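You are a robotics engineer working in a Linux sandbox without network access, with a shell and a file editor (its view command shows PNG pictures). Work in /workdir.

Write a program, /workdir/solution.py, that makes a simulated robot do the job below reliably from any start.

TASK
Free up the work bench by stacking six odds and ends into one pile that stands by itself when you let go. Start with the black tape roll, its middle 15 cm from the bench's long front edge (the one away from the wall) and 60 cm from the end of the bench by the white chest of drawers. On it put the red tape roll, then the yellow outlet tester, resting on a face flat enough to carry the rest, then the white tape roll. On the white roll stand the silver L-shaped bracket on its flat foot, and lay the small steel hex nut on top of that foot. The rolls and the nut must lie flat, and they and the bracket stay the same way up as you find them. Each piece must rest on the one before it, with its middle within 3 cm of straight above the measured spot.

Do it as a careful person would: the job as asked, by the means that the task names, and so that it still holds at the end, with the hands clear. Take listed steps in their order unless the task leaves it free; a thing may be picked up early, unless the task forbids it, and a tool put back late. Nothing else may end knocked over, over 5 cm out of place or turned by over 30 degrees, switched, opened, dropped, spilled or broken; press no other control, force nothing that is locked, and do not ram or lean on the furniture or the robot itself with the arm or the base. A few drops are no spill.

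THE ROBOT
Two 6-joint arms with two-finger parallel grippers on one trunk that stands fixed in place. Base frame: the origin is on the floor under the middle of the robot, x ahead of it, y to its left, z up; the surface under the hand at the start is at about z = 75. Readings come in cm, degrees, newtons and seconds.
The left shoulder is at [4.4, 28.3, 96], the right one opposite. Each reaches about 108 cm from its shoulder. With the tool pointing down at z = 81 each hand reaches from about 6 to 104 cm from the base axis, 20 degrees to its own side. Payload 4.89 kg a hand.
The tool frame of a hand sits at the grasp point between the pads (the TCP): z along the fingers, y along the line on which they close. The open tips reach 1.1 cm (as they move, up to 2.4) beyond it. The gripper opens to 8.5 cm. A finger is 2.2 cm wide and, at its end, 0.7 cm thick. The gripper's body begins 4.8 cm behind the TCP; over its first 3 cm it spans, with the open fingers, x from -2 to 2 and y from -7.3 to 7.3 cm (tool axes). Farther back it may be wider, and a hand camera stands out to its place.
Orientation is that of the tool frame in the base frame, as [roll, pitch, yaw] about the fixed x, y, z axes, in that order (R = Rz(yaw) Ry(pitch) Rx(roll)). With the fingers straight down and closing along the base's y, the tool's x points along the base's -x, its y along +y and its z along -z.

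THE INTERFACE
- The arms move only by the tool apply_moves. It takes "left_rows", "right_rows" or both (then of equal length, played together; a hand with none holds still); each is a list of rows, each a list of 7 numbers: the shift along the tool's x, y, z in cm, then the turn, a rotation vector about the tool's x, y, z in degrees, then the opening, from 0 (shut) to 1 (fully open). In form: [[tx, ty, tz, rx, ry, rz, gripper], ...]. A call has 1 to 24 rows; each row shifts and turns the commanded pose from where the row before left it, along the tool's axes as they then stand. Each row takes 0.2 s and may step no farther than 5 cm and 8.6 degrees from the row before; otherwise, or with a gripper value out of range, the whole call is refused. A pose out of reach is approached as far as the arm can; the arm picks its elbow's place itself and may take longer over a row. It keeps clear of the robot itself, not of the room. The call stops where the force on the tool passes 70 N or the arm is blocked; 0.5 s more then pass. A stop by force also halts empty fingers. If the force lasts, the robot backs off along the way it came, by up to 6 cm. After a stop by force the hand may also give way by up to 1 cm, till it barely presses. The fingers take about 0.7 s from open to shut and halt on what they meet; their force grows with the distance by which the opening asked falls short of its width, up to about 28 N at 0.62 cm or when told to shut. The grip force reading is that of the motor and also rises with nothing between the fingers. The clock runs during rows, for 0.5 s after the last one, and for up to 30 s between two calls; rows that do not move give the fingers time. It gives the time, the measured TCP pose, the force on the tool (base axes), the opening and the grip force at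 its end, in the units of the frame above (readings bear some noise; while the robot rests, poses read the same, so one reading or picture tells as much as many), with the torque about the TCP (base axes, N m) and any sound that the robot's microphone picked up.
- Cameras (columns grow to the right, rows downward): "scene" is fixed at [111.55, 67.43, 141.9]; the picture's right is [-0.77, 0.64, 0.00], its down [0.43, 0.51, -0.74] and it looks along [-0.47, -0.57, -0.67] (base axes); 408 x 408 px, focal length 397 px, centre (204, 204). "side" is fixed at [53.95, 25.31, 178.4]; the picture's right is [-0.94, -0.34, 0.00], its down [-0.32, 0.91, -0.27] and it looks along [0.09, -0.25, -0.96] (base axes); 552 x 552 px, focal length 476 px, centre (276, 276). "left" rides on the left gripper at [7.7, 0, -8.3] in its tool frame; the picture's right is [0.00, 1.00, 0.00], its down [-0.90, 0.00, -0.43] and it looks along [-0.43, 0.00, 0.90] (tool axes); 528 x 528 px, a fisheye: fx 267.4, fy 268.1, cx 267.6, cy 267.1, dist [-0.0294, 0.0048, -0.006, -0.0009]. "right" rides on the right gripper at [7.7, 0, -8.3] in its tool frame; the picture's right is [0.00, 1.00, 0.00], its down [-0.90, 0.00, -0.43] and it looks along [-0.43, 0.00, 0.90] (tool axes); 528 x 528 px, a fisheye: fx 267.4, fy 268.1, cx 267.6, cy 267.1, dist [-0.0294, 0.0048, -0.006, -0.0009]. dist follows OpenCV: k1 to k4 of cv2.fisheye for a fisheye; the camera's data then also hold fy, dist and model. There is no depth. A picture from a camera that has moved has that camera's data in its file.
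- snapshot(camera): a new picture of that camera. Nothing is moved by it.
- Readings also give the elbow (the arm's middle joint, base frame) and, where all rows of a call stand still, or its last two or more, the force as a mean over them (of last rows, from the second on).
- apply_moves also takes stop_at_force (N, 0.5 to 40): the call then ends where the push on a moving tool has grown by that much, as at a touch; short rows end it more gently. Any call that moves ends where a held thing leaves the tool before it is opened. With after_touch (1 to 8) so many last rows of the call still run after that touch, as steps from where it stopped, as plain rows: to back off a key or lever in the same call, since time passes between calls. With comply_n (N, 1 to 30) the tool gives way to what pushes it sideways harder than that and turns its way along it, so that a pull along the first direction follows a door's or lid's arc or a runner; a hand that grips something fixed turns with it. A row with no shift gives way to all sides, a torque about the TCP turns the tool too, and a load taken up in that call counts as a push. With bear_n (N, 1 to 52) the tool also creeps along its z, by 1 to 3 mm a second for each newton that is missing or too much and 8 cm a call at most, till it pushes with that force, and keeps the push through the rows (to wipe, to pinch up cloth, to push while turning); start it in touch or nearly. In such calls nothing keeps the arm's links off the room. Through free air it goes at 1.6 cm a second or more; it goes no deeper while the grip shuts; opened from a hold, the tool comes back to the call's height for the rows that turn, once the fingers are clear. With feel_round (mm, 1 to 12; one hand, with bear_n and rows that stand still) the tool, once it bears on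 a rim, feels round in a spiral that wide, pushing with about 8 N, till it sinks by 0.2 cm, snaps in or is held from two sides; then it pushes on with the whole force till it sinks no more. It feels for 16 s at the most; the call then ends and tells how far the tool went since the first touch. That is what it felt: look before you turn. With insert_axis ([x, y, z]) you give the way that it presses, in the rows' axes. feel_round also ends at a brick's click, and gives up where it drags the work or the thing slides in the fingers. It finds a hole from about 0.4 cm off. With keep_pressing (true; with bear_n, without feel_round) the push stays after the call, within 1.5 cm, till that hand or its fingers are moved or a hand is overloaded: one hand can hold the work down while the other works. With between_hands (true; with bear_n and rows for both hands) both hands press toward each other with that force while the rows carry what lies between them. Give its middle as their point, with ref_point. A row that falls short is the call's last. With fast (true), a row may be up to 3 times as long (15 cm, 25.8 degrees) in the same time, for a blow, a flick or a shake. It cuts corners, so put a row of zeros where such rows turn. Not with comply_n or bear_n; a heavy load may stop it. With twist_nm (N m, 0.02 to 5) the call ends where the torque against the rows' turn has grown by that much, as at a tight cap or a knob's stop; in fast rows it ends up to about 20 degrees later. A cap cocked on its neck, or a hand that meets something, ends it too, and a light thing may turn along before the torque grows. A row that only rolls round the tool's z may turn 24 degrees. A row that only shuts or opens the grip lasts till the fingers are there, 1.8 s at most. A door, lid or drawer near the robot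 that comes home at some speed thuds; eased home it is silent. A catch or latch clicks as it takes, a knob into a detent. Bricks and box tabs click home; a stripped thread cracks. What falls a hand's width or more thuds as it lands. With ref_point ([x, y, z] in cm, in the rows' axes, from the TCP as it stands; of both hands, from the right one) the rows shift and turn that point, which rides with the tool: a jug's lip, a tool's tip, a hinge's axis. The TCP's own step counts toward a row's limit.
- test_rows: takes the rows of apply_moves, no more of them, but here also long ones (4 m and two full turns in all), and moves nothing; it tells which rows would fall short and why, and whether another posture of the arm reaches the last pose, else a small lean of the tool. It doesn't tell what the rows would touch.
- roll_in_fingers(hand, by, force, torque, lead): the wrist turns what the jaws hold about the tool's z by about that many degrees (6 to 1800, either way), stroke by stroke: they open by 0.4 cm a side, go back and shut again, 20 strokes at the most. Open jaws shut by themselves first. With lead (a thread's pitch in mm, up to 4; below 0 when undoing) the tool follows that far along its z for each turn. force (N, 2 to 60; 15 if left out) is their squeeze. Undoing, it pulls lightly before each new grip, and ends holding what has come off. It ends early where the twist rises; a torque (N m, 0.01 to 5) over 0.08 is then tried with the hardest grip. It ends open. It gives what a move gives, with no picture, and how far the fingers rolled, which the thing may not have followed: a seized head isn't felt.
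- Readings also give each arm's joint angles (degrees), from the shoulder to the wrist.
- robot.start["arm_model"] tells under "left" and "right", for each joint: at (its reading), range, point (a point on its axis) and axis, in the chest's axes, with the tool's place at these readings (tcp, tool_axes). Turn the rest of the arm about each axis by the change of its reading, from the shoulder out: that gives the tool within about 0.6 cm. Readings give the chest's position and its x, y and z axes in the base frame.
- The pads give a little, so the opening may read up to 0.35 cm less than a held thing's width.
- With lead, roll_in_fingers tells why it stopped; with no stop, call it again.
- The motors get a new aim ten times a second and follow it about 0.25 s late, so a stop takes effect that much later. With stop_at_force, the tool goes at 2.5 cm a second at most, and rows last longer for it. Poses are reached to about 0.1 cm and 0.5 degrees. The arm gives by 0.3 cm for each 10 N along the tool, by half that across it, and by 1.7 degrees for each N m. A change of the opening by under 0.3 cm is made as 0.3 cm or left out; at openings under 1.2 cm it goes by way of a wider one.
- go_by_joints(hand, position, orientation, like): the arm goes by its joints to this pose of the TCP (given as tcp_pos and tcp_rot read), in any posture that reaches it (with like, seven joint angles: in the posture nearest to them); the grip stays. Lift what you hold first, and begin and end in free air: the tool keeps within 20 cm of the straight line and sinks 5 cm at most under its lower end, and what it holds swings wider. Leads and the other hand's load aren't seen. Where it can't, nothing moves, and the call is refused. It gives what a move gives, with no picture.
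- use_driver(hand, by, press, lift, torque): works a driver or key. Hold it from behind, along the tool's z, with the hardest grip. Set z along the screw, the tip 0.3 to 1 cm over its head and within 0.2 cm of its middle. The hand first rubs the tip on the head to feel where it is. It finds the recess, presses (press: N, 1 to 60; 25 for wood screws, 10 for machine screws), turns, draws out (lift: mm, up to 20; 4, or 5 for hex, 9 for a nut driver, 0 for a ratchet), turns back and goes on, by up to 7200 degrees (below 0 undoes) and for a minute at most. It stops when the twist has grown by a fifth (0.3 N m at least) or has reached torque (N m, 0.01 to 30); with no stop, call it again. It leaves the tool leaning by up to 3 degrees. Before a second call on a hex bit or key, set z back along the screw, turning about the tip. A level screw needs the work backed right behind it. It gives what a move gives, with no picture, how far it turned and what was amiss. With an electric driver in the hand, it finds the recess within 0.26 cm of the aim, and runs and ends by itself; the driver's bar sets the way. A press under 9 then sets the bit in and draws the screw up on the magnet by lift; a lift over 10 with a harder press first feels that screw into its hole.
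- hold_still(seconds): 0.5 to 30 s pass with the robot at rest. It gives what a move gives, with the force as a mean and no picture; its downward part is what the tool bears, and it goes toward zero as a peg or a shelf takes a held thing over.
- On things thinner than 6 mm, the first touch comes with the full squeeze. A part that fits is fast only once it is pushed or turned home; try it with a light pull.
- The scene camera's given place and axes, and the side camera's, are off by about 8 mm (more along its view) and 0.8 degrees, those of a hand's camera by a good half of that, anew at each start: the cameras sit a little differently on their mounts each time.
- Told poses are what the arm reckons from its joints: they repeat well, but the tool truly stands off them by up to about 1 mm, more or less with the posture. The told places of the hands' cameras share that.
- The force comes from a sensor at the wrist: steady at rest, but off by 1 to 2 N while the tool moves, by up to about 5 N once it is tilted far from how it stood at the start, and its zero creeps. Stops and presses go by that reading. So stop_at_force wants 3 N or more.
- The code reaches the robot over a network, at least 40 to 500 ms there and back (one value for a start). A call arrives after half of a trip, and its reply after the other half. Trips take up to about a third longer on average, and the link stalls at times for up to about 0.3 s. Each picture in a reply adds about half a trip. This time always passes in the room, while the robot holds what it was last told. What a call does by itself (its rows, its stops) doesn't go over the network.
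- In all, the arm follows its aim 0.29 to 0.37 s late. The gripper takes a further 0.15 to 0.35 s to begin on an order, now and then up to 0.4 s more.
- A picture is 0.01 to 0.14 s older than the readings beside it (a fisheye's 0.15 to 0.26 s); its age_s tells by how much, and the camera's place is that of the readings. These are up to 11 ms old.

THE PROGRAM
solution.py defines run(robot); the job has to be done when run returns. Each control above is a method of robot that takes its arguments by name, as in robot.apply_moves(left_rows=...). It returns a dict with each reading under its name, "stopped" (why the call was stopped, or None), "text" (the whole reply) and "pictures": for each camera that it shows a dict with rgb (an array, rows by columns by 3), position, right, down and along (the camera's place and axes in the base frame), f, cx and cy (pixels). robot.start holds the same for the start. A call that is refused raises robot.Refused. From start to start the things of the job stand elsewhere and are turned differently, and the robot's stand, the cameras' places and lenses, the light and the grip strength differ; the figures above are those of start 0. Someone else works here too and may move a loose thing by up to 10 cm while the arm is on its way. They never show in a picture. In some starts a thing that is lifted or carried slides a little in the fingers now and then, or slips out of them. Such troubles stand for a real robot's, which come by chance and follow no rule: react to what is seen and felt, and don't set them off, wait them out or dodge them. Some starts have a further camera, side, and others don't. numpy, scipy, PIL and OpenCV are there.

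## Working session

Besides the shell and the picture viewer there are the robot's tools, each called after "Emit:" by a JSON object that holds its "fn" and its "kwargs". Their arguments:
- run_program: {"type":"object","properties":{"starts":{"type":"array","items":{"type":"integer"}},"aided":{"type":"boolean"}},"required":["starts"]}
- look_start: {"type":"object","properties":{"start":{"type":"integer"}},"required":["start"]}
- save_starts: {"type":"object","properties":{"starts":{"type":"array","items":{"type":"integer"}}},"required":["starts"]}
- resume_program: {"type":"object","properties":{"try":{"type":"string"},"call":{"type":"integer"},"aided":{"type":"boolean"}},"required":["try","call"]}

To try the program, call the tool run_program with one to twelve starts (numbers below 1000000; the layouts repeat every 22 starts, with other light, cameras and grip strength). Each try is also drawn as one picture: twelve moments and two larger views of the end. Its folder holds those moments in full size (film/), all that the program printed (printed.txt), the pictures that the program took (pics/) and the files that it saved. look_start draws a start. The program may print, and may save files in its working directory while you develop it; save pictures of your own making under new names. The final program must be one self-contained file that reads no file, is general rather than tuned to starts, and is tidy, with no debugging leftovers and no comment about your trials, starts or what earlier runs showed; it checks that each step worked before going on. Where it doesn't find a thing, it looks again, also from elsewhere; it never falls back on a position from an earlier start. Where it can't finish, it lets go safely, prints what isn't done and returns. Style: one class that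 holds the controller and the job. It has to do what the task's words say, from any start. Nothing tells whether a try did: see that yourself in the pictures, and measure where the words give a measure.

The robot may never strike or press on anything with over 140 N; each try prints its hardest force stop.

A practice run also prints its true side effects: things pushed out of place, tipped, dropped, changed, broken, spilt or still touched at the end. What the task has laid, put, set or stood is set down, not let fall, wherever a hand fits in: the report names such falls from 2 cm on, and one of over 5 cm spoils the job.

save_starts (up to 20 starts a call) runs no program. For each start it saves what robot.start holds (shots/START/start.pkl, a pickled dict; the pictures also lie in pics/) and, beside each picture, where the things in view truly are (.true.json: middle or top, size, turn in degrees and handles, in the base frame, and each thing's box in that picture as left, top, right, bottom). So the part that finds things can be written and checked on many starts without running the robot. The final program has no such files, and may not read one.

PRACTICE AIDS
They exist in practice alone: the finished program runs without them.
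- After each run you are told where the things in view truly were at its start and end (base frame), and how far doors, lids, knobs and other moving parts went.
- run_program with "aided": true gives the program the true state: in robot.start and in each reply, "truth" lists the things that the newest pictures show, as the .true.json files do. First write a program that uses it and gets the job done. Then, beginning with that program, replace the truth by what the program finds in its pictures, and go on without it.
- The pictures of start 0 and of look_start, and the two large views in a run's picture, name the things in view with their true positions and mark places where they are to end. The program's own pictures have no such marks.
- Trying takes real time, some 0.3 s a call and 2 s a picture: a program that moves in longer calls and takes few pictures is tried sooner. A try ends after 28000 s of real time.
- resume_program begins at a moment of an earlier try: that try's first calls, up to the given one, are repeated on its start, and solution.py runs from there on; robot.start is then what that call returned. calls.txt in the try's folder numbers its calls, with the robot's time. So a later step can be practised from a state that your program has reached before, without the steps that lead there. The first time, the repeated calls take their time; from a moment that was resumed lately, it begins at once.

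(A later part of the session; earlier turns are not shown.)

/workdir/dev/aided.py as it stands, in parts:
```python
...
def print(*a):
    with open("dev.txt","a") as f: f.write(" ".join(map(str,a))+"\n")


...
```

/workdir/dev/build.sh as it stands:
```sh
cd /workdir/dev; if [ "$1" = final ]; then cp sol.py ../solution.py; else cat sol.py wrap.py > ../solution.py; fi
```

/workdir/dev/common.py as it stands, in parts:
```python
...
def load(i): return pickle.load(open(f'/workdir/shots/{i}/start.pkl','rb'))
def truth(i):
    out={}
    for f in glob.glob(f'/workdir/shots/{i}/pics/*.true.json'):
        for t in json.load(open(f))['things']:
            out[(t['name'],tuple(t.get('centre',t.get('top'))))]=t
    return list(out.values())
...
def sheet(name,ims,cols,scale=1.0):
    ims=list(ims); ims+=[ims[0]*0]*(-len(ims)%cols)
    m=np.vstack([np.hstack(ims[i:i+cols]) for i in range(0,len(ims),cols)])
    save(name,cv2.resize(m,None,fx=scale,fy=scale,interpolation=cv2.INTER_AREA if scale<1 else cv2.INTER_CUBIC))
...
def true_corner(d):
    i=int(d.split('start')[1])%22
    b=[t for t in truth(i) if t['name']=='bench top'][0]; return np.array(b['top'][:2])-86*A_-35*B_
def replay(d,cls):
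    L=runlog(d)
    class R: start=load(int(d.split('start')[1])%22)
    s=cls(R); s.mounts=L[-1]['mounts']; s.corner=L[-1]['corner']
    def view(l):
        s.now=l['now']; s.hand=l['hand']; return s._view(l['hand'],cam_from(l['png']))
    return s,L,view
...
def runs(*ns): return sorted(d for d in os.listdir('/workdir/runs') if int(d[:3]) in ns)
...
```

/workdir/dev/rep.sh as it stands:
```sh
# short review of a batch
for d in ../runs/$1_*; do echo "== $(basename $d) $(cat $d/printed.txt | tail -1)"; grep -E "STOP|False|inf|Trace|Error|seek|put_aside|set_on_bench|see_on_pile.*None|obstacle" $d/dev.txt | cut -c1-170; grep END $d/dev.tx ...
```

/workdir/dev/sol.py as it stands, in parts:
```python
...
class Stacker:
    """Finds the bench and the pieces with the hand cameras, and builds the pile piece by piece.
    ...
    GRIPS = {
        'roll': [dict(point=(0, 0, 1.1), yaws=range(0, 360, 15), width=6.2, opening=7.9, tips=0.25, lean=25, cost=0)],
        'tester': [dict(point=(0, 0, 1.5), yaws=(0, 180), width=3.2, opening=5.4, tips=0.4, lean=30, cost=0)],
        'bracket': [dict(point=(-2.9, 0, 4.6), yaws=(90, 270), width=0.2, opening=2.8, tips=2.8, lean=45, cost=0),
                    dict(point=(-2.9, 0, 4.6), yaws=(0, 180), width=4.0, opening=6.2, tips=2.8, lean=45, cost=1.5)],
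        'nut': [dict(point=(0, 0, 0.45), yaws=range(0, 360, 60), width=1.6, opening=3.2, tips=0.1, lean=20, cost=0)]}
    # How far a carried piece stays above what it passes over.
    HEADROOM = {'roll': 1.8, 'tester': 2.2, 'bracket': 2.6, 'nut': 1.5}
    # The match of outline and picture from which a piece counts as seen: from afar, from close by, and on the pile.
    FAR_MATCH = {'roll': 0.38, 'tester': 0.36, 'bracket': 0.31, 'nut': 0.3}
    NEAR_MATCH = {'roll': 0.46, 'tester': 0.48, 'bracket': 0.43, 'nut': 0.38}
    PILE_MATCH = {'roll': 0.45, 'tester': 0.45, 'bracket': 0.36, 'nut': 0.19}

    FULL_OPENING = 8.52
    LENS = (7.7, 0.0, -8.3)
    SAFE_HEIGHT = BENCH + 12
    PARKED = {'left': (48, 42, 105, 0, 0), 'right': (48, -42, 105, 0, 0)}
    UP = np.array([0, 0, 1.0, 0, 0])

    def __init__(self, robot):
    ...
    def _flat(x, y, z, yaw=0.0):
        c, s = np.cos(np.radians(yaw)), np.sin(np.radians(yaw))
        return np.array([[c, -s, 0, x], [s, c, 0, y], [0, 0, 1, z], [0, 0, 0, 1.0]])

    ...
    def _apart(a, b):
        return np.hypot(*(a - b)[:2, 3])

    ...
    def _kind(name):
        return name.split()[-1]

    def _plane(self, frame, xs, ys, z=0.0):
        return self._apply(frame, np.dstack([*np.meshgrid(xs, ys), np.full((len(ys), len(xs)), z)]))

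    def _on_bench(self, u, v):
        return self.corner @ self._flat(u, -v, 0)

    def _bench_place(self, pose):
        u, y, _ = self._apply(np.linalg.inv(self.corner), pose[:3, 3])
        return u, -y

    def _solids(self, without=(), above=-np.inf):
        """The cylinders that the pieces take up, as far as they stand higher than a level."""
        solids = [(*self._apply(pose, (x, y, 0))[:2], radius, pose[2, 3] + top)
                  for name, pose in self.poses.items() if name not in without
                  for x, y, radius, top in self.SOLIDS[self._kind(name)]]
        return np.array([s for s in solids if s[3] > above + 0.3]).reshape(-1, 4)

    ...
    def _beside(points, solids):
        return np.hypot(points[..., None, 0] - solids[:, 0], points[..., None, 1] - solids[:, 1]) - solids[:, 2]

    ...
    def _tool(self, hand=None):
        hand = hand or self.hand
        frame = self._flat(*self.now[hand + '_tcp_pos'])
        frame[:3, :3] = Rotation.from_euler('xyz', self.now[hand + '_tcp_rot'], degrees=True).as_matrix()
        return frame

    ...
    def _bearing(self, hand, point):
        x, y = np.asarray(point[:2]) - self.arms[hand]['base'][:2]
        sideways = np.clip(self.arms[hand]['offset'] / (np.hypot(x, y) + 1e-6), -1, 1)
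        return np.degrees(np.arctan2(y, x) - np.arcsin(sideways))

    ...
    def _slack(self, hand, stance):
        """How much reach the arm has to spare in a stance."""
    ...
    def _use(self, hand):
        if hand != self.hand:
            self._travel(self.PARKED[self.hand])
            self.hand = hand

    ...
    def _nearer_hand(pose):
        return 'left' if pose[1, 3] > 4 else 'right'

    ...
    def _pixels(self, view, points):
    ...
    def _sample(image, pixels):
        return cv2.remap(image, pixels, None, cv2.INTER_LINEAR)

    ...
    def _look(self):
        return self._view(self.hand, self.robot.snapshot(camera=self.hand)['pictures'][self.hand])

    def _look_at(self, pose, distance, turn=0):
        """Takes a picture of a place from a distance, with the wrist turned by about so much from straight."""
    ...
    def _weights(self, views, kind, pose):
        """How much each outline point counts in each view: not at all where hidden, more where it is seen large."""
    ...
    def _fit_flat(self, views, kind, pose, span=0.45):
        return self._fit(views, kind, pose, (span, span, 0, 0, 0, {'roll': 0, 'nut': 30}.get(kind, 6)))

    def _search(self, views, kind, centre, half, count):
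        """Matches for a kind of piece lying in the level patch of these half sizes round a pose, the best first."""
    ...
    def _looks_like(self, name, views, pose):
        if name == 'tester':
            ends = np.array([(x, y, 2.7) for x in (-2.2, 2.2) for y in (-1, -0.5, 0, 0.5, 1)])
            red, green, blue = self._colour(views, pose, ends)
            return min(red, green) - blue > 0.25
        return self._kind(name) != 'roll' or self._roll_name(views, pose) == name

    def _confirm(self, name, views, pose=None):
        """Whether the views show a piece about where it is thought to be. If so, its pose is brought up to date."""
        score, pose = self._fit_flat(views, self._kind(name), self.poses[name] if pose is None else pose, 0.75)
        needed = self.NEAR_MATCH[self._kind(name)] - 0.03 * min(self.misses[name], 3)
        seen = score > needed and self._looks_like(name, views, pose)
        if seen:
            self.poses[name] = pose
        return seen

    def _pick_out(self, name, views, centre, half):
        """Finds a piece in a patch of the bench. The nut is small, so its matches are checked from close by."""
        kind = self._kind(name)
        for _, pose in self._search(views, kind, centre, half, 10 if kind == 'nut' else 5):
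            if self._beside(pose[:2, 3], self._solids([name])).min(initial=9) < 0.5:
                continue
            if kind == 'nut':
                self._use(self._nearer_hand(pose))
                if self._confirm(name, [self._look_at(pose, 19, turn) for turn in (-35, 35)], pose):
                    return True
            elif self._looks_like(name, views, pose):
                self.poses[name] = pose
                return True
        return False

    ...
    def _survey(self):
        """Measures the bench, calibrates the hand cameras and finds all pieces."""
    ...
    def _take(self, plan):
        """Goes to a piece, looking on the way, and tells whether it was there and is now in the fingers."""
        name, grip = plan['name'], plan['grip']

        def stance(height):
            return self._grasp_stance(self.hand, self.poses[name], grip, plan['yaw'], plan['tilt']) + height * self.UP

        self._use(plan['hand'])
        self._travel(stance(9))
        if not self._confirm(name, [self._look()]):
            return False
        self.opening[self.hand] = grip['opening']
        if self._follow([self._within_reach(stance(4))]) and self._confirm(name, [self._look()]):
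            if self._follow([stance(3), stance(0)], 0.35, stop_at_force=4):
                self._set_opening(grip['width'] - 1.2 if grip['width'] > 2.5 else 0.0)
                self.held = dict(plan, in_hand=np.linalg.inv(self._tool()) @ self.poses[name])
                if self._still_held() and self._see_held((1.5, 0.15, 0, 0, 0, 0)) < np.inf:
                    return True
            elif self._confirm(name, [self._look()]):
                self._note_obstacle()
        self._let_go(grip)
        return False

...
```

```bash
cd /workdir/dev && grep -E "nut" ../runs/009_start200/dev.txt | cut -c1-150 | grep -v -E "pick_out|plan|move nut" | head -50; grep -E "nut" ../runs/009_start203/dev.txt | cut -c1-150| grep -E "confirm|seek|take"; sh rep.sh 009 | grep -E "STOP|carry|==|inf" | cut -c1-140
cat > t_nut.py <<'E'
from common import *
import sol,sys
ims=[]
for d in ('009_start200','008_start112','009_start203'):
    s,L,view=replay(d,sol.Stacker)
    ls=[l for l in L if l['stack'][-1:]==['_take'] and len(l['pile'])==5]
    for l in (ls[0],ls[-1]):
        v=view(l); p=l['poses']['nut']
        ims.append(cv2.resize(v['rgb'],(400,400),interpolation=cv2.INTER_AREA))
        px=s._pixels(v,p[:3,3][None])[0].astype(int); ims.append(cv2.resize(v['rgb'][px[1]-33:px[1]+33,px[0]-33:px[0]+33],(400,400),interpolation=cv2.INTER_CUBIC))
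sheet('a',ims,4,.8)
E
python3 t_nut.py
```

```text
76    confirm nut (V,V) <75.96 24.21 75.00 y62 l0.0> -> True q=0.42 <76.01 24.20 75.00 y52 l0.0> 
76  sweep (black roll,red roll,tester,white roll,bracket,nut) -> None  11s
76 survey -> None {'black roll': '<68.15 -24.04 75.00 y45 l0.0>', 'red roll': '<61.87 -3.45 75.00 y45 l0.0>', 'tester': '<74.56 -10.95 75.00 y135 l0.0
349   confirm nut (V) -> False q=0.28 <76.00 24.21 75.00 y50 l0.0> 
349  take {nut left w1.6 y300 t0} -> False [75.97, 24.18, 86.46, -7.8, -0.0] w=8.51 g=0.1 F=[0.6, 0.3, 0.6] 
363   confirm nut (V,V) <75.99 24.21 75.00 y54 l0.0> -> True q=0.50 <75.99 24.19 75.00 y60 l0.0> 
363 seek nut -> None {'nut': '<75.99 24.19 75.00 y60 l0.0>'} 
374   confirm nut (V) -> False q=0.28 <75.97 24.17 75.00 y51 l0.0> 
374  take {nut left w1.6 y300 t0} -> False [75.98, 24.2, 86.45, -0.1, 0.1] w=8.51 g=0.0 F=[0.7, 0.3, -0.4] 
388   confirm nut (V,V) <75.96 24.21 75.00 y60 l0.0> -> True q=0.46 <75.98 24.19 75.00 y58 l0.0> 
388 seek nut -> None {'nut': '<75.98 24.19 75.00 y58 l0.0>'} 
399   confirm nut (V) -> False q=0.31 <75.98 24.20 75.00 y51 l0.0> 
399  take {nut left w1.6 y300 t0} -> False [75.99, 24.22, 86.52, -2.3, 0.2] w=8.51 g=0.0 F=[0.7, 0.0, -0.6] 
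413   confirm nut (V,V) <75.97 24.21 75.00 y62 l0.0> -> True q=0.44 <76.01 24.19 75.00 y60 l0.0> 
413 seek nut -> None {'nut': '<76.01 24.19 75.00 y60 l0.0>'} 
424   confirm nut (V) -> False q=0.29 <75.98 24.21 75.00 y53 l0.0> 
424  take {nut left w1.6 y300 t0} -> False [76.1, 24.21, 86.51, -0.7, 0.3] w=8.51 g=0.1 F=[0.5, 0.6, -0.7] 
438   confirm nut (V,V) <75.94 24.22 75.00 y52 l0.0> -> True q=0.44 <76.00 24.21 75.00 y58 l0.0> 
438 seek nut -> None {'nut': '<76.00 24.21 75.00 y58 l0.0>'} 
449   confirm nut (V) -> False q=0.28 <76.01 24.20 75.00 y52 l0.0> 
449  take {nut left w1.6 y300 t0} -> False [76.02, 24.23, 86.49, -2.1, 0.2] w=8.51 g=0.0 F=[0.5, 0.2, -0.1] 
463   confirm nut (V,V) <75.97 24.21 75.00 y57 l0.0> -> True q=0.43 <76.01 24.19 75.00 y60 l0.0> 
463 seek nut -> None {'nut': '<76.01 24.19 75.00 y60 l0.0>'} 
474   confirm nut (V) -> True q=0.33 <75.99 24.23 75.00 y52 l0.0> 
476   confirm nut (V) -> True q=0.50 <76.04 24.22 75.00 y61 l0.0> 
482  take {nut left w1.6 y300 t0} -> True [76.06, 24.23, 77.54, 1.4, 0.0] w=1.6 g=35.1 F=[0.9, 0.8, -0.1] 
501  see_on_pile nut (V,V) -> <79.46 8.68 83.60 y58 l0.0> q=0.28 <79.46 8.68 83.60 y58 l0.0> 
END 505.3 ['black roll', 'red roll', 'tester', 'white roll', 'bracket', 'nut'] {'tester': 1, 'nut': 5} {'tester': 1} {'black roll': 1, 'red roll': 1, 
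82    confirm nut (V,V) <90.40 28.61 75.00 y79 l0.0> -> True q=0.67 <90.40 28.61 75.00 y82 l0.0> 
281   confirm nut (V) -> True q=0.64 <90.42 28.58 75.00 y74 l0.0> 
284   confirm nut (V) -> False q=0.11 <89.87 29.52 75.00 y82 l0.0> 
288  take {nut left w1.6 y300 t0} -> False [90.46, 28.52, 88.54, 13.8, 0.2] w=3.19 g=0.0 F=[-0.7, 0.2, -0.7] 
304   confirm nut (V,V) <91.93 20.37 75.00 y79 l0.0> -> True q=0.64 <91.97 20.37 75.00 y82 l0.0> 
304 seek nut -> None {'nut': '<91.97 20.37 75.00 y82 l0.0>'} 
316   confirm nut (V) -> True q=0.62 <91.99 20.36 75.00 y69 l0.0> 
318   confirm nut (V) -> True q=0.63 <91.97 20.34 75.00 y82 l0.0> 
325  take {nut left w1.6 y300 t0} -> True [91.96, 20.26, 77.56, 21.5, -0.0] w=1.65 g=26.8 F=[-0.3, -0.6, 0.3] 
== 009_start200 All six pieces are stacked.
   STOP ['_move', '_carry'] stopped in row 7 (right hand): the held thing left the tool; the commanded pose is now the measured  [-0.1, -0.2
124  carry <72.01 5.78 75.00 y45 l0.0> [61.78, -3.25, 75.0] -> False [70.3, 4.11, 78.77, 29.8, -0.3] w=5.04 g=0.1 F=[-0.1, -0.2, 0.0] 
== 009_start201 All six pieces are stacked.
   STOP ['_move', '_carry'] stopped in row 5 (right hand): the held thing left the tool; the commanded pose is now the measured  [-1.0, -0.1
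117  carry <68.61 2.11 75.00 y45 l0.0> [62.47, -3.09, 75.0] -> False [68.16, 1.91, 78.79, 29.8, -0.5] w=5.04 g=0.0 F=[-1.0, -0.1, 0.0] 
   STOP ['_move', '_carry'] stopped in row 11 (left hand): the held thing left the tool; the commanded pose is now the measured  [1.1, 0.0, 
282  carry <82.75 12.72 75.00 y-180 l0.0> [99.06, 17.2, 75.0] -> False [85.31, 12.66, 83.04, 0.26, 25.2] w=2.83 g=0.0 F=[1.1, 0.0, 0.0] 
== 009_start202 All six pieces are stacked.
   STOP ['_move', '_carry'] stopped in row 6 (right hand): the held thing left the tool; the commanded pose is now the measured  [-0.7, 0.3,
89  carry <73.52 1.50 75.00 y60 l0.0> -> False [59.2, -19.13, 78.96, 3.4, 0.1] w=5.04 g=0.4 F=[-0.7, 0.3, 1.6] 
== 009_start203 All six pieces are stacked.
== 009_start204 All six pieces are stacked.
   STOP ['_move', '_carry'] stopped in row 21 (right hand): the held thing left the tool; the commanded pose is now the measured [-0.4, -0.7
90  carry <77.05 4.87 75.00 y45 l0.0> -> False [76.94, 4.96, 79.05, 14.8, -0.1] w=5.03 g=0.0 F=[-0.4, -0.7, 0.0] 
   STOP ['_move', '_carry'] stopped in row 9 (right hand): the held thing left the tool; the commanded pose is now the measured  [-0.7, -0.1
217  carry <68.57 -1.49 75.00 y45 l0.0> [50.98, -16.94, 75.0] -> False [61.68, -7.35, 78.92, 14.9, -0.5] w=5.03 g=0.1 F=[-0.7, -0.1, -0.1] 
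== 009_start205 All six pieces are stacked.
== 009_start206 All six pieces are stacked.
== 009_start207 All six pieces are stacked.
== 009_start208 All six pieces are stacked.
== 009_start209 All six pieces are stacked.
== 009_start210 All six pieces are stacked.
== 009_start211 All six pieces are stacked.
```

View /workdir/view/a.png

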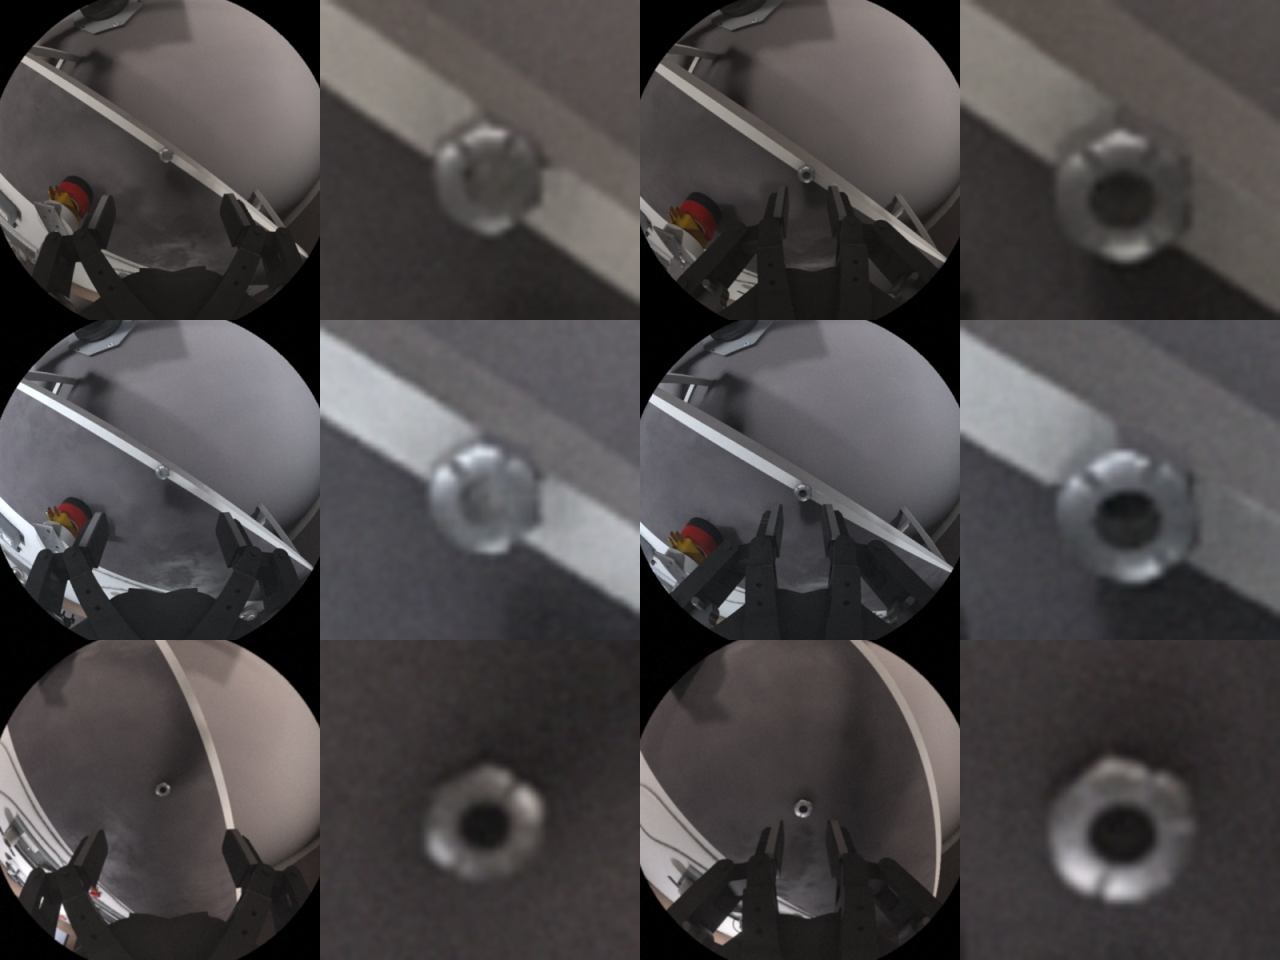

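```bash
cd /workdir/dev && cat > t_nut2.py <<'E'
from common import *
import sol,sys
from multiprocessing import Pool
sol.Stacker.FAR_MATCH['nut']=0.0
def job(d):
    cv2.setNumThreads(1)
    s,L,view=replay(d,sol.Stacker)
    first=[i for i,l in enumerate(L) if l['stack']!=['_survey']][0]
    vs=[view(l) for l in L[:first]]
    l0=[l for l in L if 'nut' in l['poses']][0]; s.poses=dict(l0['poses']); nut=s.poses.pop('nut')
    ok=lambda p:s._beside(p[:2,3],s._solids()).min(initial=9)>=0.5
    def summ(fits):
        fits=[f for f in fits if ok(f[1])]
        t=[f[0] for f in fits if s._apart(f[1],nut)<.6]; f=[f for f in fits if s._apart(f[1],nut)>1.5]
        return 'T%.2f F'%max(t,default=0)+' '.join('%.2f(%.0f,%.0f)'%(q,*s._bench_place(p)) for q,p in f[:2])
    out=[d[4:],'uv %.0f %.1f'%s._bench_place(nut),'far',summ(s._search(vs,'nut',s._on_bench(58,19),(58,22),10))]
    ls=[l for l in L if l['stack']==['_survey','_sweep','_pick_out']][-2:]
    out+=['| pair',summ(s._search([view(l) for l in ls],'nut',nut,(12,12),10))]
    ls=[l for l in L if l['stack'][-1:]==['_take'] and len(l['pile'])==5][:1]
    s.poses={k:v for k,v in ls[0]['poses'].items() if k!='nut'}
    out+=['| one',summ(s._search([view(l) for l in ls],'nut',nut,(8,8),10))]
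    return ' '.join(out)
with Pool(4) as p: print('\n'.join(p.map(job,runs(7,8,9))))
E
nproc; time python3 t_nut2.py
```

```text
2
start100 uv 66 2.6 far T0.54 F0.41(106,38) 0.35(104,31) | pair T0.67 F0.19(55,2) 0.15(57,-1) | one T0.65 F0.19(68,5) 0.17(60,0)
start101 uv 74 22.5 far T0.53 F0.44(106,38) 0.41(101,31) | pair T0.65 F0.22(83,27) 0.20(88,27) | one T0.64 F0.28(83,27) 0.24(82,27)
start102 uv 74 16.5 far T0.55 F0.39(106,38) 0.34(101,31) | pair T0.66 F0.16(78,28) 0.16(81,22) | one T0.65 F0.14(81,19) 0.13(83,16)
start103 uv 60 25.2 far T0.45 F0.36(106,38) 0.36(101,31) | pair T0.65 F0.16(73,32) 0.14(73,27) | one T0.65 F0.32(65,18) 0.18(60,28)
start104 uv 85 1.3 far T0.49 F0.39(101,31) 0.39(106,38) | pair T0.56 F0.15(69,-3) 0.15(76,8) | one T0.55 F0.22(83,0) 0.19(86,0)
start105 uv 85 3.0 far T0.64 F0.41(106,38) 0.36(101,31) | pair T0.67 F0.23(89,14) | one T0.66 F0.17(84,0) 0.17(84,12)
start106 uv 68 8.0 far T0.54 F0.38(101,31) 0.31(106,38) | pair T0.65 F0.20(55,2) 0.19(55,4) | one T0.64 F0.18(74,13) 0.17(75,11)
start107 uv 91 5.8 far T0.59 F0.38(99,38) 0.36(112,38) | pair T0.69 F0.20(95,14) 0.17(96,17) | one T0.67 F0.25(95,14) 0.18(97,11)
start108 uv 66 8.7 far T0.53 F0.40(106,38) 0.38(94,38) | pair T0.65 F0.14(55,5) 0.13(69,1) | one T0.63 F0.21(69,5) 0.18(66,13)
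start109 uv 64 24.4 far T0.46 F0.42(112,38) 0.39(107,31) | pair T0.63 F | one T0.66 F0.19(60,27) 0.18(69,26)
start110 uv 92 4.8 far T0.59 F0.41(106,38) 0.36(101,31) | pair T0.63 F0.17(95,15) 0.16(91,1) | one T0.65 F0.20(89,14) 0.19(91,0)
start111 uv 73 3.6 far T0.58 F0.39(106,38) 0.35(101,31) | pair T0.67 F0.16(63,4) 0.13(64,3) | one T0.65 F0.17(75,5) 0.16(71,0)
start112 uv 68 0.8 far T0.41 F0.39(106,38) 0.38(94,38) | pair T0.45 F0.16(70,1) 0.15(66,0) | one T0.37 F0.18(70,2) 0.18(70,0)
start113 uv 85 14.9 far T0.59 F0.37(106,38) 0.35(101,31) | pair T0.68 F0.22(92,21) 0.22(90,25) | one T0.70 F0.17(90,19) 0.16(90,21)
start114 uv 86 6.2 far T0.56 F0.39(106,38) 0.35(101,31) | pair T0.65 F0.17(89,14) 0.13(93,13) | one T0.65 F0.14(85,0) 0.13(84,0)
start115 uv 86 7.9 far T0.64 F0.39(106,38) 0.35(101,31) | pair T0.69 F0.16(91,18) 0.15(89,14) | one T0.67 F0.19(89,14) 0.17(89,16)
start116 uv 65 7.0 far T0.55 F0.38(106,38) 0.37(101,31) | pair T0.65 F0.17(71,12) 0.16(55,2) | one T0.61 F0.18(64,11) 0.18(66,13)
start117 uv 75 22.8 far T0.54 F0.39(106,38) 0.34(101,31) | pair T0.67 F0.20(83,27) 0.16(81,27) | one T0.67 F0.27(83,27) 0.26(80,26)
start118 uv 78 5.9 far T0.59 F0.37(106,38) 0.36(101,31) | pair T0.65 F0.19(90,5) 0.14(84,16) | one T0.65 F0.17(80,14) 0.17(82,9)
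start119 uv 79 14.3 far T0.53 F0.38(94,38) 0.37(101,31) | pair T0.66 F0.18(82,28) 0.18(87,18) | one T0.65 F0.17(85,17) 0.17(70,15)
start120 uv 85 1.6 far T0.51 F0.40(106,38) 0.34(101,31) | pair T0.59 F0.21(89,14) 0.19(89,15) | one T0.58 F0.18(86,5) 0.15(83,0)
start121 uv 71 25.4 far T0.49 F0.40(106,38) 0.38(101,31) | pair T0.66 F0.19(83,27) 0.18(81,27) | one T0.63 F0.22(80,26) 0.21(81,25)
start129 uv 86 5.8 far T0.61 F0.41(106,38) 0.32(101,31) | pair T0.70 F0.18(89,14) 0.15(91,18) | one T0.69 F0.15(85,0) 0.14(81,0)
start131 uv 58 24.3 far T0.43 F0.40(106,38) 0.37(101,31) | pair T0.63 F0.15(64,33) 0.11(71,23) | one T0.65 F0.18(59,26) 0.16(64,26)
start200 uv 68 0.8 far T0.42 F0.36(101,31) 0.35(105,37) | pair T0.42 F0.14(66,1) | one T0.28 F0.18(69,0) 0.16(70,2)
start201 uv 85 14.9 far T0.58 F0.40(106,38) 0.34(101,31) | pair T0.68 F0.23(90,25) 0.22(92,21) | one T0.67 F0.28(88,23) 0.18(90,21)
start202 uv 86 6.2 far T0.59 F0.38(106,38) 0.30(101,31) | pair T0.67 F0.16(91,18) 0.14(89,14) | one T0.66 F0.15(85,0) 0.14(88,2)
start203 uv 86 7.8 far T0.58 F0.39(106,38) 0.37(101,31) | pair T0.67 F0.15(88,2) 0.14(77,2) | one T0.64 F0.19(85,6) 0.17(89,14)
start204 uv 65 6.9 far T0.56 F0.41(106,38) 0.36(101,31) | pair T0.67 F0.18(55,2) 0.16(55,4) | one T0.61 F0.21(68,13) 0.18(55,4)
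start205 uv 74 22.8 far T0.53 F0.43(106,38) 0.37(101,31) | pair T0.64 F0.22(83,27) 0.14(81,27) | one T0.63 F0.27(83,27) 0.22(82,27)
start206 uv 78 5.9 far T0.60 F0.36(106,38) 0.36(101,31) | pair T0.67 F0.12(84,16) 0.12(65,9) | one T0.67 F0.16(83,9) 0.16(77,-1)
start207 uv 79 14.3 far T0.56 F0.38(106,38) 0.31(82,40) | pair T0.68 F0.17(83,27) 0.16(88,17) | one T0.67 F0.17(70,15) 0.17(87,16)
start208 uv 84 1.6 far T0.49 F0.39(94,38) 0.38(106,38) | pair T0.60 F0.25(89,14) 0.19(89,15) | one T0.57 F0.18(86,4) 0.15(89,9)
start209 uv 71 25.4 far T0.49 F0.41(106,38) 0.38(101,31) | pair T0.61 F0.20(83,27) 0.20(82,27) | one T0.63 F0.25(80,26) 0.21(81,25)
start210 uv 66 2.7 far T0.54 F0.40(106,38) 0.34(103,32) | pair T0.66 F0.16(54,2) 0.16(76,12) | one T0.66 F0.20(68,4) 0.17(69,0)
start211 uv 74 22.6 far T0.53 F0.39(106,38) 0.32(101,31) | pair T0.66 F0.19(88,27) 0.18(83,27) | one T0.66 F0.28(83,27) 0.23(82,27)
real	0m46.277s
user	1m24.581s
sys	0m5.639s
```

```bash
cd /workdir/dev && cp sol.py sol_v3.py && python3 - <<'E'
s=open('sol.py').read()
def rep(a,b,n=1):
    global s
    assert s.count(a)==n,(a,s.count(a)); s=s.replace(a,b)
rep("""    # The match of outline and picture from which a piece counts as seen: from afar, from close by, and on the pile.
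    FAR_MATCH = {'roll': 0.38, 'tester': 0.36, 'bracket': 0.31, 'nut': 0.3}
    NEAR_MATCH = {'roll': 0.46, 'tester': 0.48, 'bracket': 0.43, 'nut': 0.38}
""","""    # The match of outline and picture from which a piece counts as seen: in a search, where it is expected under
    # the hand, and on the pile.
    FAR_MATCH = {'roll': 0.38, 'tester': 0.36, 'bracket': 0.31, 'nut': 0.3}
    NEAR_MATCH = {'roll': 0.46, 'tester': 0.48, 'bracket': 0.41, 'nut': 0.23}
""")
rep('''    def _confirm(self, name, views, pose=None):
        """Whether the views show a piece about where it is thought to be. If so, its pose is brought up to date."""
        score, pose = self._fit_flat(views, self._kind(name), self.poses[name] if pose is None else pose, 0.75)
''','''    def _confirm(self, name):
        """Whether a new picture shows a piece about where it is thought to be. If so, its pose is renewed."""
        views = [self._look()]
        score, pose = self._fit_flat(views, self._kind(name), self.poses[name], 0.75)
''')
rep('''        for _, pose in self._search(views, kind, centre, half, 10 if kind == 'nut' else 5):
''','''        for score, pose in self._search(views, kind, centre, half, 10 if kind == 'nut' else 5):
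''')
rep('''                if self._confirm(name, [self._look_at(pose, 19, turn) for turn in (-35, 35)], pose):
                    return True
            elif self._looks_like(name, views, pose):
''','''                score, pose = self._fit_flat([self._look_at(pose, 19, turn) for turn in (-35, 35)], kind, pose, 0.75)
            if score > 0.36 if kind == 'nut' else self._looks_like(name, views, pose):
''')
rep("self._confirm(name, [self._look()])","self._confirm(name)",3)
open('sol.py','w').write(s)
E
cat sol.py wrap.py > ../solution.py; cat >> ../solution.py <<'E'
def run(robot):
    s = Stacker(robot); keep = {}
    sweep = s._sweep
    def sw(names, views=()): keep['v'] = views; return sweep(names, views)
    s._sweep = sw
    s._survey()
    for q, pose in s._search(keep['v'], 'nut', s._on_bench(58, 19), (58, 22), 14):
        if s._beside(pose[:2, 3], s._solids(['nut'])).min(initial=9) < 0.5: continue
        s._use(s._nearer_hand(pose))
        q2, p2 = s._fit_flat([s._look_at(pose, 19, turn) for turn in (-35, 35)], 'nut', pose, 0.75)
        print('far %.2f at %.0f,%.0f near %.2f' % (q, *s._bench_place(pose), q2))
    pickle.dump(_log, open('log.pkl', 'wb'))
E
```

```text
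(no output)
```

Emit:
{"fn": "run_program", "kwargs": {"starts": [200,109], "aided": true}}

```text
start 200: the program ran to its end; ended at 99 s after 50 calls; force stops 0; side effects: none; picture: runs/010_start200/film.png
truly, at the start (base frame, cm): insulating tape middle [68.2, -24.1, 75.9], turned -34.0 degrees; bench top top [113.1, 12.7, 75.0], turned -135.0 degrees; insulating tape middle [61.9, -3.5, 75.9], turned 79.0 degrees; outlet tester middle [74.2, -10.6, 76.3], turned -135.0 degrees; insulating tape middle [57.1, -14.0, 75.9], turned 95.0 degrees; angle bracket middle [84.7, 25.6, 78.0], turned 79.0 degrees; nut middle [76.1, 24.2, 75.4], turned 56.0 degrees; power block switch middle [70.6, -34.1, 79.4], turned to -12.0 degrees (shut -12.0, open 12.0); reset button middle [74.0, -29.3, 79.2], slid to -0.0 (shut 0.0, open 0.3); dimmer knob middle [65.5, -39.1, 79.7], turned to 135.0 degrees (shut -135.0, open 135.0); pliers middle [58.9, -37.6, 75.8], turned 43.0 degrees; plug-in lampholder middle [77.4, -27.2, 80.3], turned -135.0 degrees; test button middle [75.4, -30.7, 79.2], slid to -0.0 (shut 0.0, open 0.3); cross screwdriver middle [72.1, -47.4, 76.5], turned -129.0 degrees; voltage pen middle [87.4, -30.8, 75.9], turned 54.0 degrees
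truly, at the end (base frame, cm): insulating tape middle [68.2, -24.1, 75.9], turned -34.0 degrees; bench top top [113.1, 12.7, 75.0], turned -135.0 degrees; insulating tape middle [61.9, -3.5, 75.9], turned 79.0 degrees; outlet tester middle [74.2, -10.6, 76.3], turned -135.0 degrees; insulating tape middle [57.1, -14.0, 75.9], turned 95.0 degrees; angle bracket middle [84.7, 16.0, 78.0], turned 86.0 degrees; nut middle [76.1, 24.2, 75.4], turned 56.0 degrees; wire nut middle [121.1, 26.6, 75.7], turned 163.0 degrees; white wire splice middle [120.8, 25.6, 75.7], turned 163.0 degrees; neutral cord tail middle [117.8, 21.5, 75.3]; live cord tail middle [120.1, 21.5, 75.3]; wire nut middle [123.5, 27.6, 75.7], turned -172.0 degrees; split cord end middle [115.0, 17.7, 75.2], turned -135.0 degrees; extension cord middle [115.3, 17.4, 75.4]; white lead middle [124.4, 19.2, 78.0]; black lead middle [124.6, 18.5, 78.4]
truly, parts that move: power block switch turns from -12 (shut) to 12 (open) degrees: -12 at the start, -12 to -12 on the way, -12 at the end; reset button slides from 0 (shut) to 3 (open) mm: -0 at the start, -0 to -0 on the way, -0 at the end; dimmer knob turns from -135 (shut) to 135 (open) degrees: 135 at the start, 135 to 135 on the way, 135 at the end; test button slides from 0 (shut) to 3 (open) mm: -0 at the start, -0 to -0 on the way, -0 at the end; voltage pen button slides from 0 (shut) to 2 (open) mm: -0 at the start, -0 to -0 on the way, -0 at the end; fourth lampholder turns from -2 (shut) to 2 (open) degrees: 0 at the start, 0 to 0 on the way, 0 at the end; second lampholder turns from -2 (shut) to 2 (open) degrees: 0 at the start, 0 to 0 on the way, 0 at the end
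far 0.42 at 68,1 near 0.41
far 0.37 at 101,31 near 0.30
far 0.35 at 106,37 near 0.39
far 0.33 at 103,32 near 0.32

start 109: the program ran to its end; ended at 118 s after 60 calls; force stops 0; side effects: none; picture: runs/010_start109/film.png
truly, at the start (base frame, cm): insulating tape middle [55.6, -23.5, 75.9], turned -96.0 degrees; bench top top [106.1, 5.7, 75.0], turned -135.0 degrees; insulating tape middle [56.9, -5.4, 75.9], turned -152.0 degrees; outlet tester middle [67.1, -17.6, 76.3], turned -135.0 degrees; insulating tape middle [45.0, -13.2, 75.9], turned 66.0 degrees; angle bracket middle [89.0, 2.1, 78.0], turned -138.0 degrees; nut middle [78.4, -6.7, 75.4], turned 93.0 degrees; plug-in lampholder middle [70.4, -34.3, 80.3], turned -135.0 degrees; reset button middle [66.9, -36.3, 79.2], slid to -0.0 (shut 0.0, open 0.3); test button middle [68.3, -37.7, 79.2], slid to -0.0 (shut 0.0, open 0.3); power block switch middle [63.5, -41.1, 79.4], turned to -12.0 degrees (shut -12.0, open 12.0); dimmer knob middle [58.5, -46.2, 79.7], turned to 135.0 degrees (shut -135.0, open 135.0); pliers middle [51.9, -44.7, 75.8], turned 43.0 degrees; voltage pen middle [80.3, -37.8, 75.9], turned 54.0 degrees; battery cap middle [84.7, -31.9, 75.9], turned 54.0 degrees; cross screwdriver middle [65.1, -54.4, 76.5], turned -129.0 degrees
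truly, at the end (base frame, cm): insulating tape middle [55.6, -23.5, 75.9], turned -96.0 degrees; bench top top [106.1, 5.7, 75.0], turned -135.0 degrees; insulating tape middle [56.9, -5.4, 75.9], turned -152.0 degrees; outlet tester middle [67.1, -17.6, 76.3], turned -135.0 degrees; insulating tape middle [45.0, -13.2, 75.9], turned 66.0 degrees; angle bracket middle [89.0, 2.1, 78.0], turned -138.0 degrees; nut middle [78.4, -6.7, 75.4], turned 93.0 degrees; extension cord middle [108.2, 10.3, 75.4]; split cord end middle [107.9, 10.6, 75.2], turned -135.0 degrees; neutral cord tail middle [110.7, 14.4, 75.3]; extension cord plug middle [114.4, 7.5, 76.0], turned -166.0 degrees; black lead middle [117.6, 11.4, 78.4]; white lead middle [117.3, 12.2, 78.0]; live cord tail middle [113.0, 14.4, 75.3]; third lampholder middle [117.5, 9.4, 76.7], turned to 0.0 degrees (shut -2.0, open 2.0); white wire splice middle [113.7, 18.6, 75.7], turned 163.0 degrees
truly, parts that move: reset button slides from 0 (shut) to 3 (open) mm: -0 at the start, -0 to -0 on the way, -0 at the end; test button slides from 0 (shut) to 3 (open) mm: -0 at the start, -0 to -0 on the way, -0 at the end; power block switch turns from -12 (shut) to 12 (open) degrees: -12 at the start, -12 to -12 on the way, -12 at the end; dimmer knob turns from -135 (shut) to 135 (open) degrees: 135 at the start, 135 to 135 on the way, 135 at the end; voltage pen button slides from 0 (shut) to 2 (open) mm: -0 at the start, -0 to -0 on the way, -0 at the end; fourth lampholder turns from -2 (shut) to 2 (open) degrees: 0 at the start, 0 to 0 on the way, 0 at the end; third lampholder turns from -2 (shut) to 2 (open) degrees: 0 at the start, 0 to 0 on the way, 0 at the end
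far 0.44 at 58,24 near 0.66
far 0.42 at 106,38 near 0.40
far 0.38 at 94,38 near 0.24
far 0.38 at 101,31 near 0.20
far 0.34 at 103,32 near 0.26
far 0.31 at 93,39 near 0.23
```

```bash
cd /workdir/dev && sh build.sh && cat > t_moved.py <<'E'
from common import *
import sol,sys,re
from multiprocessing import Pool
def job(d):
    cv2.setNumThreads(1); out=[]
    names={m[1] for m in re.finditer(r'confirm (.*?) \(V\) -> False q=0\.[01]',open(f'/workdir/runs/{d}/dev.txt').read())}
    s,L,view=replay(d,sol.Stacker)
    l0=[l for l in L if len(l['poses'])==6][0]
    for n in names:
        p=l0['poses'][n]; k=s._kind(n); seq=[]
        for l in L:
            if l['stack'] and '_seek' in l['stack'] and n not in l['poses']: break
            v=view(l); w=s._weights([v],k,p)[0]
            if (w>0).mean()>.8 and w.sum()>.99:
                q=s._fit_flat([v],k,p)[0]; seq.append((l['now']['t'],q,l['stack'][-1],len(l['pile']),np.linalg.norm(s._tool()[:3,3]-p[:3,3])))
        i=max([i for i,x in enumerate(seq) if x[1]>.3],default=0)
        out.append(f'{d} {n}: '+' | '.join('t%.0f q%.2f %s L%d d%.0f'%x for x in seq[i:i+2])+f' ... miss t{seq[-1][0]:.0f}')
    return out
with Pool(2) as p: print('\n'.join(sum(p.map(job,runs(7,8,9)),[])))
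s,L,view=replay('010_start200',sol.Stacker); p=[l for l in L if 'bracket' in l['poses']][0]['poses']['bracket']
for l in L[10:]:
    v=view(l); print('t%.0f'%l['now']['t'],l['hand'],s._tool()[:3,3].round(),'%.2f'%s._fit_flat([v],'bracket',p)[0],'%.2f'%s._weights([v],'bracket',p).sum())
s,L,view=replay('010_start109',sol.Stacker)
ims=[]
for l in L[-10:-8]:
    v=view(l); ims.append(v['rgb']); pts=s._plane(s._on_bench(104,35),np.arange(-13.2,13.2,.05)[:528],-np.arange(-13.2,13.2,.05)[:528],.8); ims.append(s._sample(v['rgb'],s._pixels(v,pts)))
sheet('a',ims,4,.6)
E
python3 t_moved.py
```

```text
007_start100 red roll: t114 q0.80 _take L1 d11 | t116 q0.08 _take L1 d6 ... miss t116
007_start105 black roll: t79 q0.73 _take L0 d11 | t80 q0.06 _take L0 d6 ... miss t80
007_start106 red roll: t111 q0.79 _take L1 d11 | t113 q0.06 _take L1 d6 ... miss t113
008_start113 black roll: t85 q0.66 _see_held L0 d2 ... miss t85
008_start114 red roll: t108 q0.80 _take L1 d11 | t110 q0.06 _take L1 d6 ... miss t110
008_start115 white roll: t192 q0.71 _take L3 d11 | t193 q0.09 _take L3 d6 ... miss t193
008_start121 red roll: t133 q0.77 _take L1 d11 | t136 q0.09 _take L1 d6 ... miss t136
008_start129 black roll: t85 q0.67 _take L0 d11 | t87 q0.06 _take L0 d6 ... miss t87
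008_start131 tester: t167 q0.68 _take L2 d12 | t169 q0.07 _take L2 d7 ... miss t169
009_start200 tester: t179 q0.72 _take L2 d12 | t181 q0.03 _take L2 d7 ... miss t181
009_start202 black roll: t87 q0.75 _see_held L0 d2 ... miss t87
009_start203 nut: t281 q0.64 _take L5 d12 | t284 q0.10 _take L5 d7 ... miss t284
t50 left [61. -4. 98.] 0.22 0.77
t53 left [81.  9. 96.] 0.46 1.00
t55 left [92. 22. 96.] 0.65 1.00
t58 left [101.  35.  95.] 0.72 1.00
t74 left [78. 22. 87.] 0.05 1.00
t77 left [78. 26. 87.] 0.07 1.00
t83 left [78. 23. 87.] 0.07 1.00
t86 left [78. 26. 87.] 0.07 1.00
t90 left [111.  27.  87.] 0.00 0.00
t92 left [111.  28.  87.] 0.00 0.00
t94 left [111.  27.  87.] 0.00 0.00
t95 left [111.  28.  87.] 0.00 0.00
t97 left [111.  28.  87.] 0.00 0.00
t99 left [112.  29.  87.] 0.00 0.00
```

View /workdir/view/a.png

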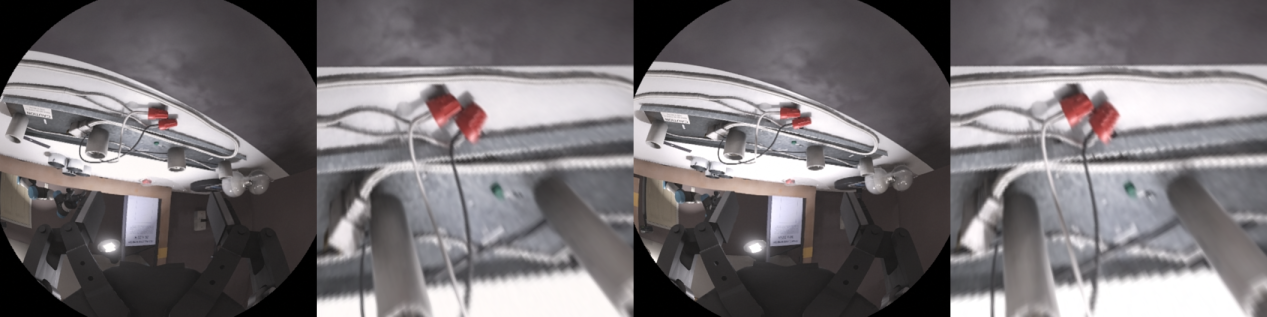

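```bash
cd /workdir/dev && cat > t_reach.py <<'E'
from common import *
import sol
for i in range(22):
    class R: start=load(i)
    s=sol.Stacker(R); s.corner=s._flat(*true_corner(f'start{i}'),75,45)
    f=lambda p,t:s._slack('left',(*p,s._bearing('left',p),t))
    T={t['name']:np.array(t['centre']) for t in truth(i) if t['name'] in('nut','angle bracket')}
    print(i,[ '%.0f/%.0f'%(f(s._on_bench(*uv)[:3,3],20),f(s._on_bench(*uv)[:3,3],45)) for uv in((106,38),(101,31),(94,38),(82,40))],{k:'%.0f/%.0f'%(f(v,20),f(v,45)) for k,v in T.items()})
E
python3 t_reach.py
```

```text
0 ['-24/-19', '-16/-10', '-18/-12', '-13/-8'] {'angle bracket': '20/26', 'nut': '10/16'}
1 ['-18/-12', '-9/-3', '-11/-5', '-7/-1'] {'angle bracket': '15/21', 'nut': '30/35'}
2 ['-25/-19', '-16/-10', '-18/-12', '-13/-8'] {'angle bracket': '20/26', 'nut': '28/34'}
3 ['-22/-16', '-13/-7', '-15/-9', '-11/-5'] {'angle bracket': '4/10', 'nut': '9/15'}
4 ['-19/-13', '-10/-4', '-13/-7', '-9/-3'] {'angle bracket': '6/12', 'nut': '19/25'}
5 ['-22/-16', '-13/-7', '-15/-9', '-11/-5'] {'angle bracket': '12/18', 'nut': '15/20'}
6 ['-22/-16', '-13/-7', '-15/-9', '-11/-5'] {'angle bracket': '16/22', 'nut': '26/32'}
7 ['-22/-16', '-13/-7', '-15/-9', '-11/-5'] {'angle bracket': '20/26', 'nut': '8/13'}
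8 ['-29/-23', '-20/-14', '-22/-16', '-18/-12'] {'angle bracket': '5/11', 'nut': '14/20'}
9 ['-21/-15', '-12/-6', '-13/-8', '-9/-3'] {'angle bracket': '3/9', 'nut': '15/21'}
10 ['-18/-12', '-9/-3', '-11/-5', '-7/-1'] {'angle bracket': '34/39', 'nut': '25/30'}
11 ['-22/-16', '-13/-7', '-15/-9', '-11/-5'] {'angle bracket': '5/11', 'nut': '7/13'}
12 ['-24/-19', '-16/-10', '-18/-12', '-13/-8'] {'angle bracket': '6/12', 'nut': '28/33'}
13 ['-22/-16', '-13/-7', '-15/-9', '-11/-5'] {'angle bracket': '2/8', 'nut': '8/14'}
14 ['-22/-16', '-13/-7', '-15/-9', '-11/-5'] {'angle bracket': '6/12', 'nut': '14/19'}
15 ['-19/-13', '-10/-4', '-13/-7', '-9/-3'] {'angle bracket': '23/29', 'nut': '12/17'}
16 ['-25/-19', '-16/-10', '-18/-12', '-13/-8'] {'angle bracket': '21/27', 'nut': '18/24'}
17 ['-22/-16', '-13/-7', '-15/-9', '-11/-5'] {'angle bracket': '10/16', 'nut': '20/25'}
18 ['-26/-20', '-17/-11', '-19/-13', '-16/-10'] {'angle bracket': '-1/5', 'nut': '19/25'}
19 ['-18/-12', '-9/-3', '-11/-5', '-7/-1'] {'angle bracket': '2/8', 'nut': '21/26'}
20 ['-24/-19', '-16/-10', '-18/-12', '-13/-8'] {'angle bracket': '12/18', 'nut': '22/28'}
21 ['-19/-13', '-10/-4', '-13/-7', '-9/-3'] {'angle bracket': '8/14', 'nut': '13/19'}
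```

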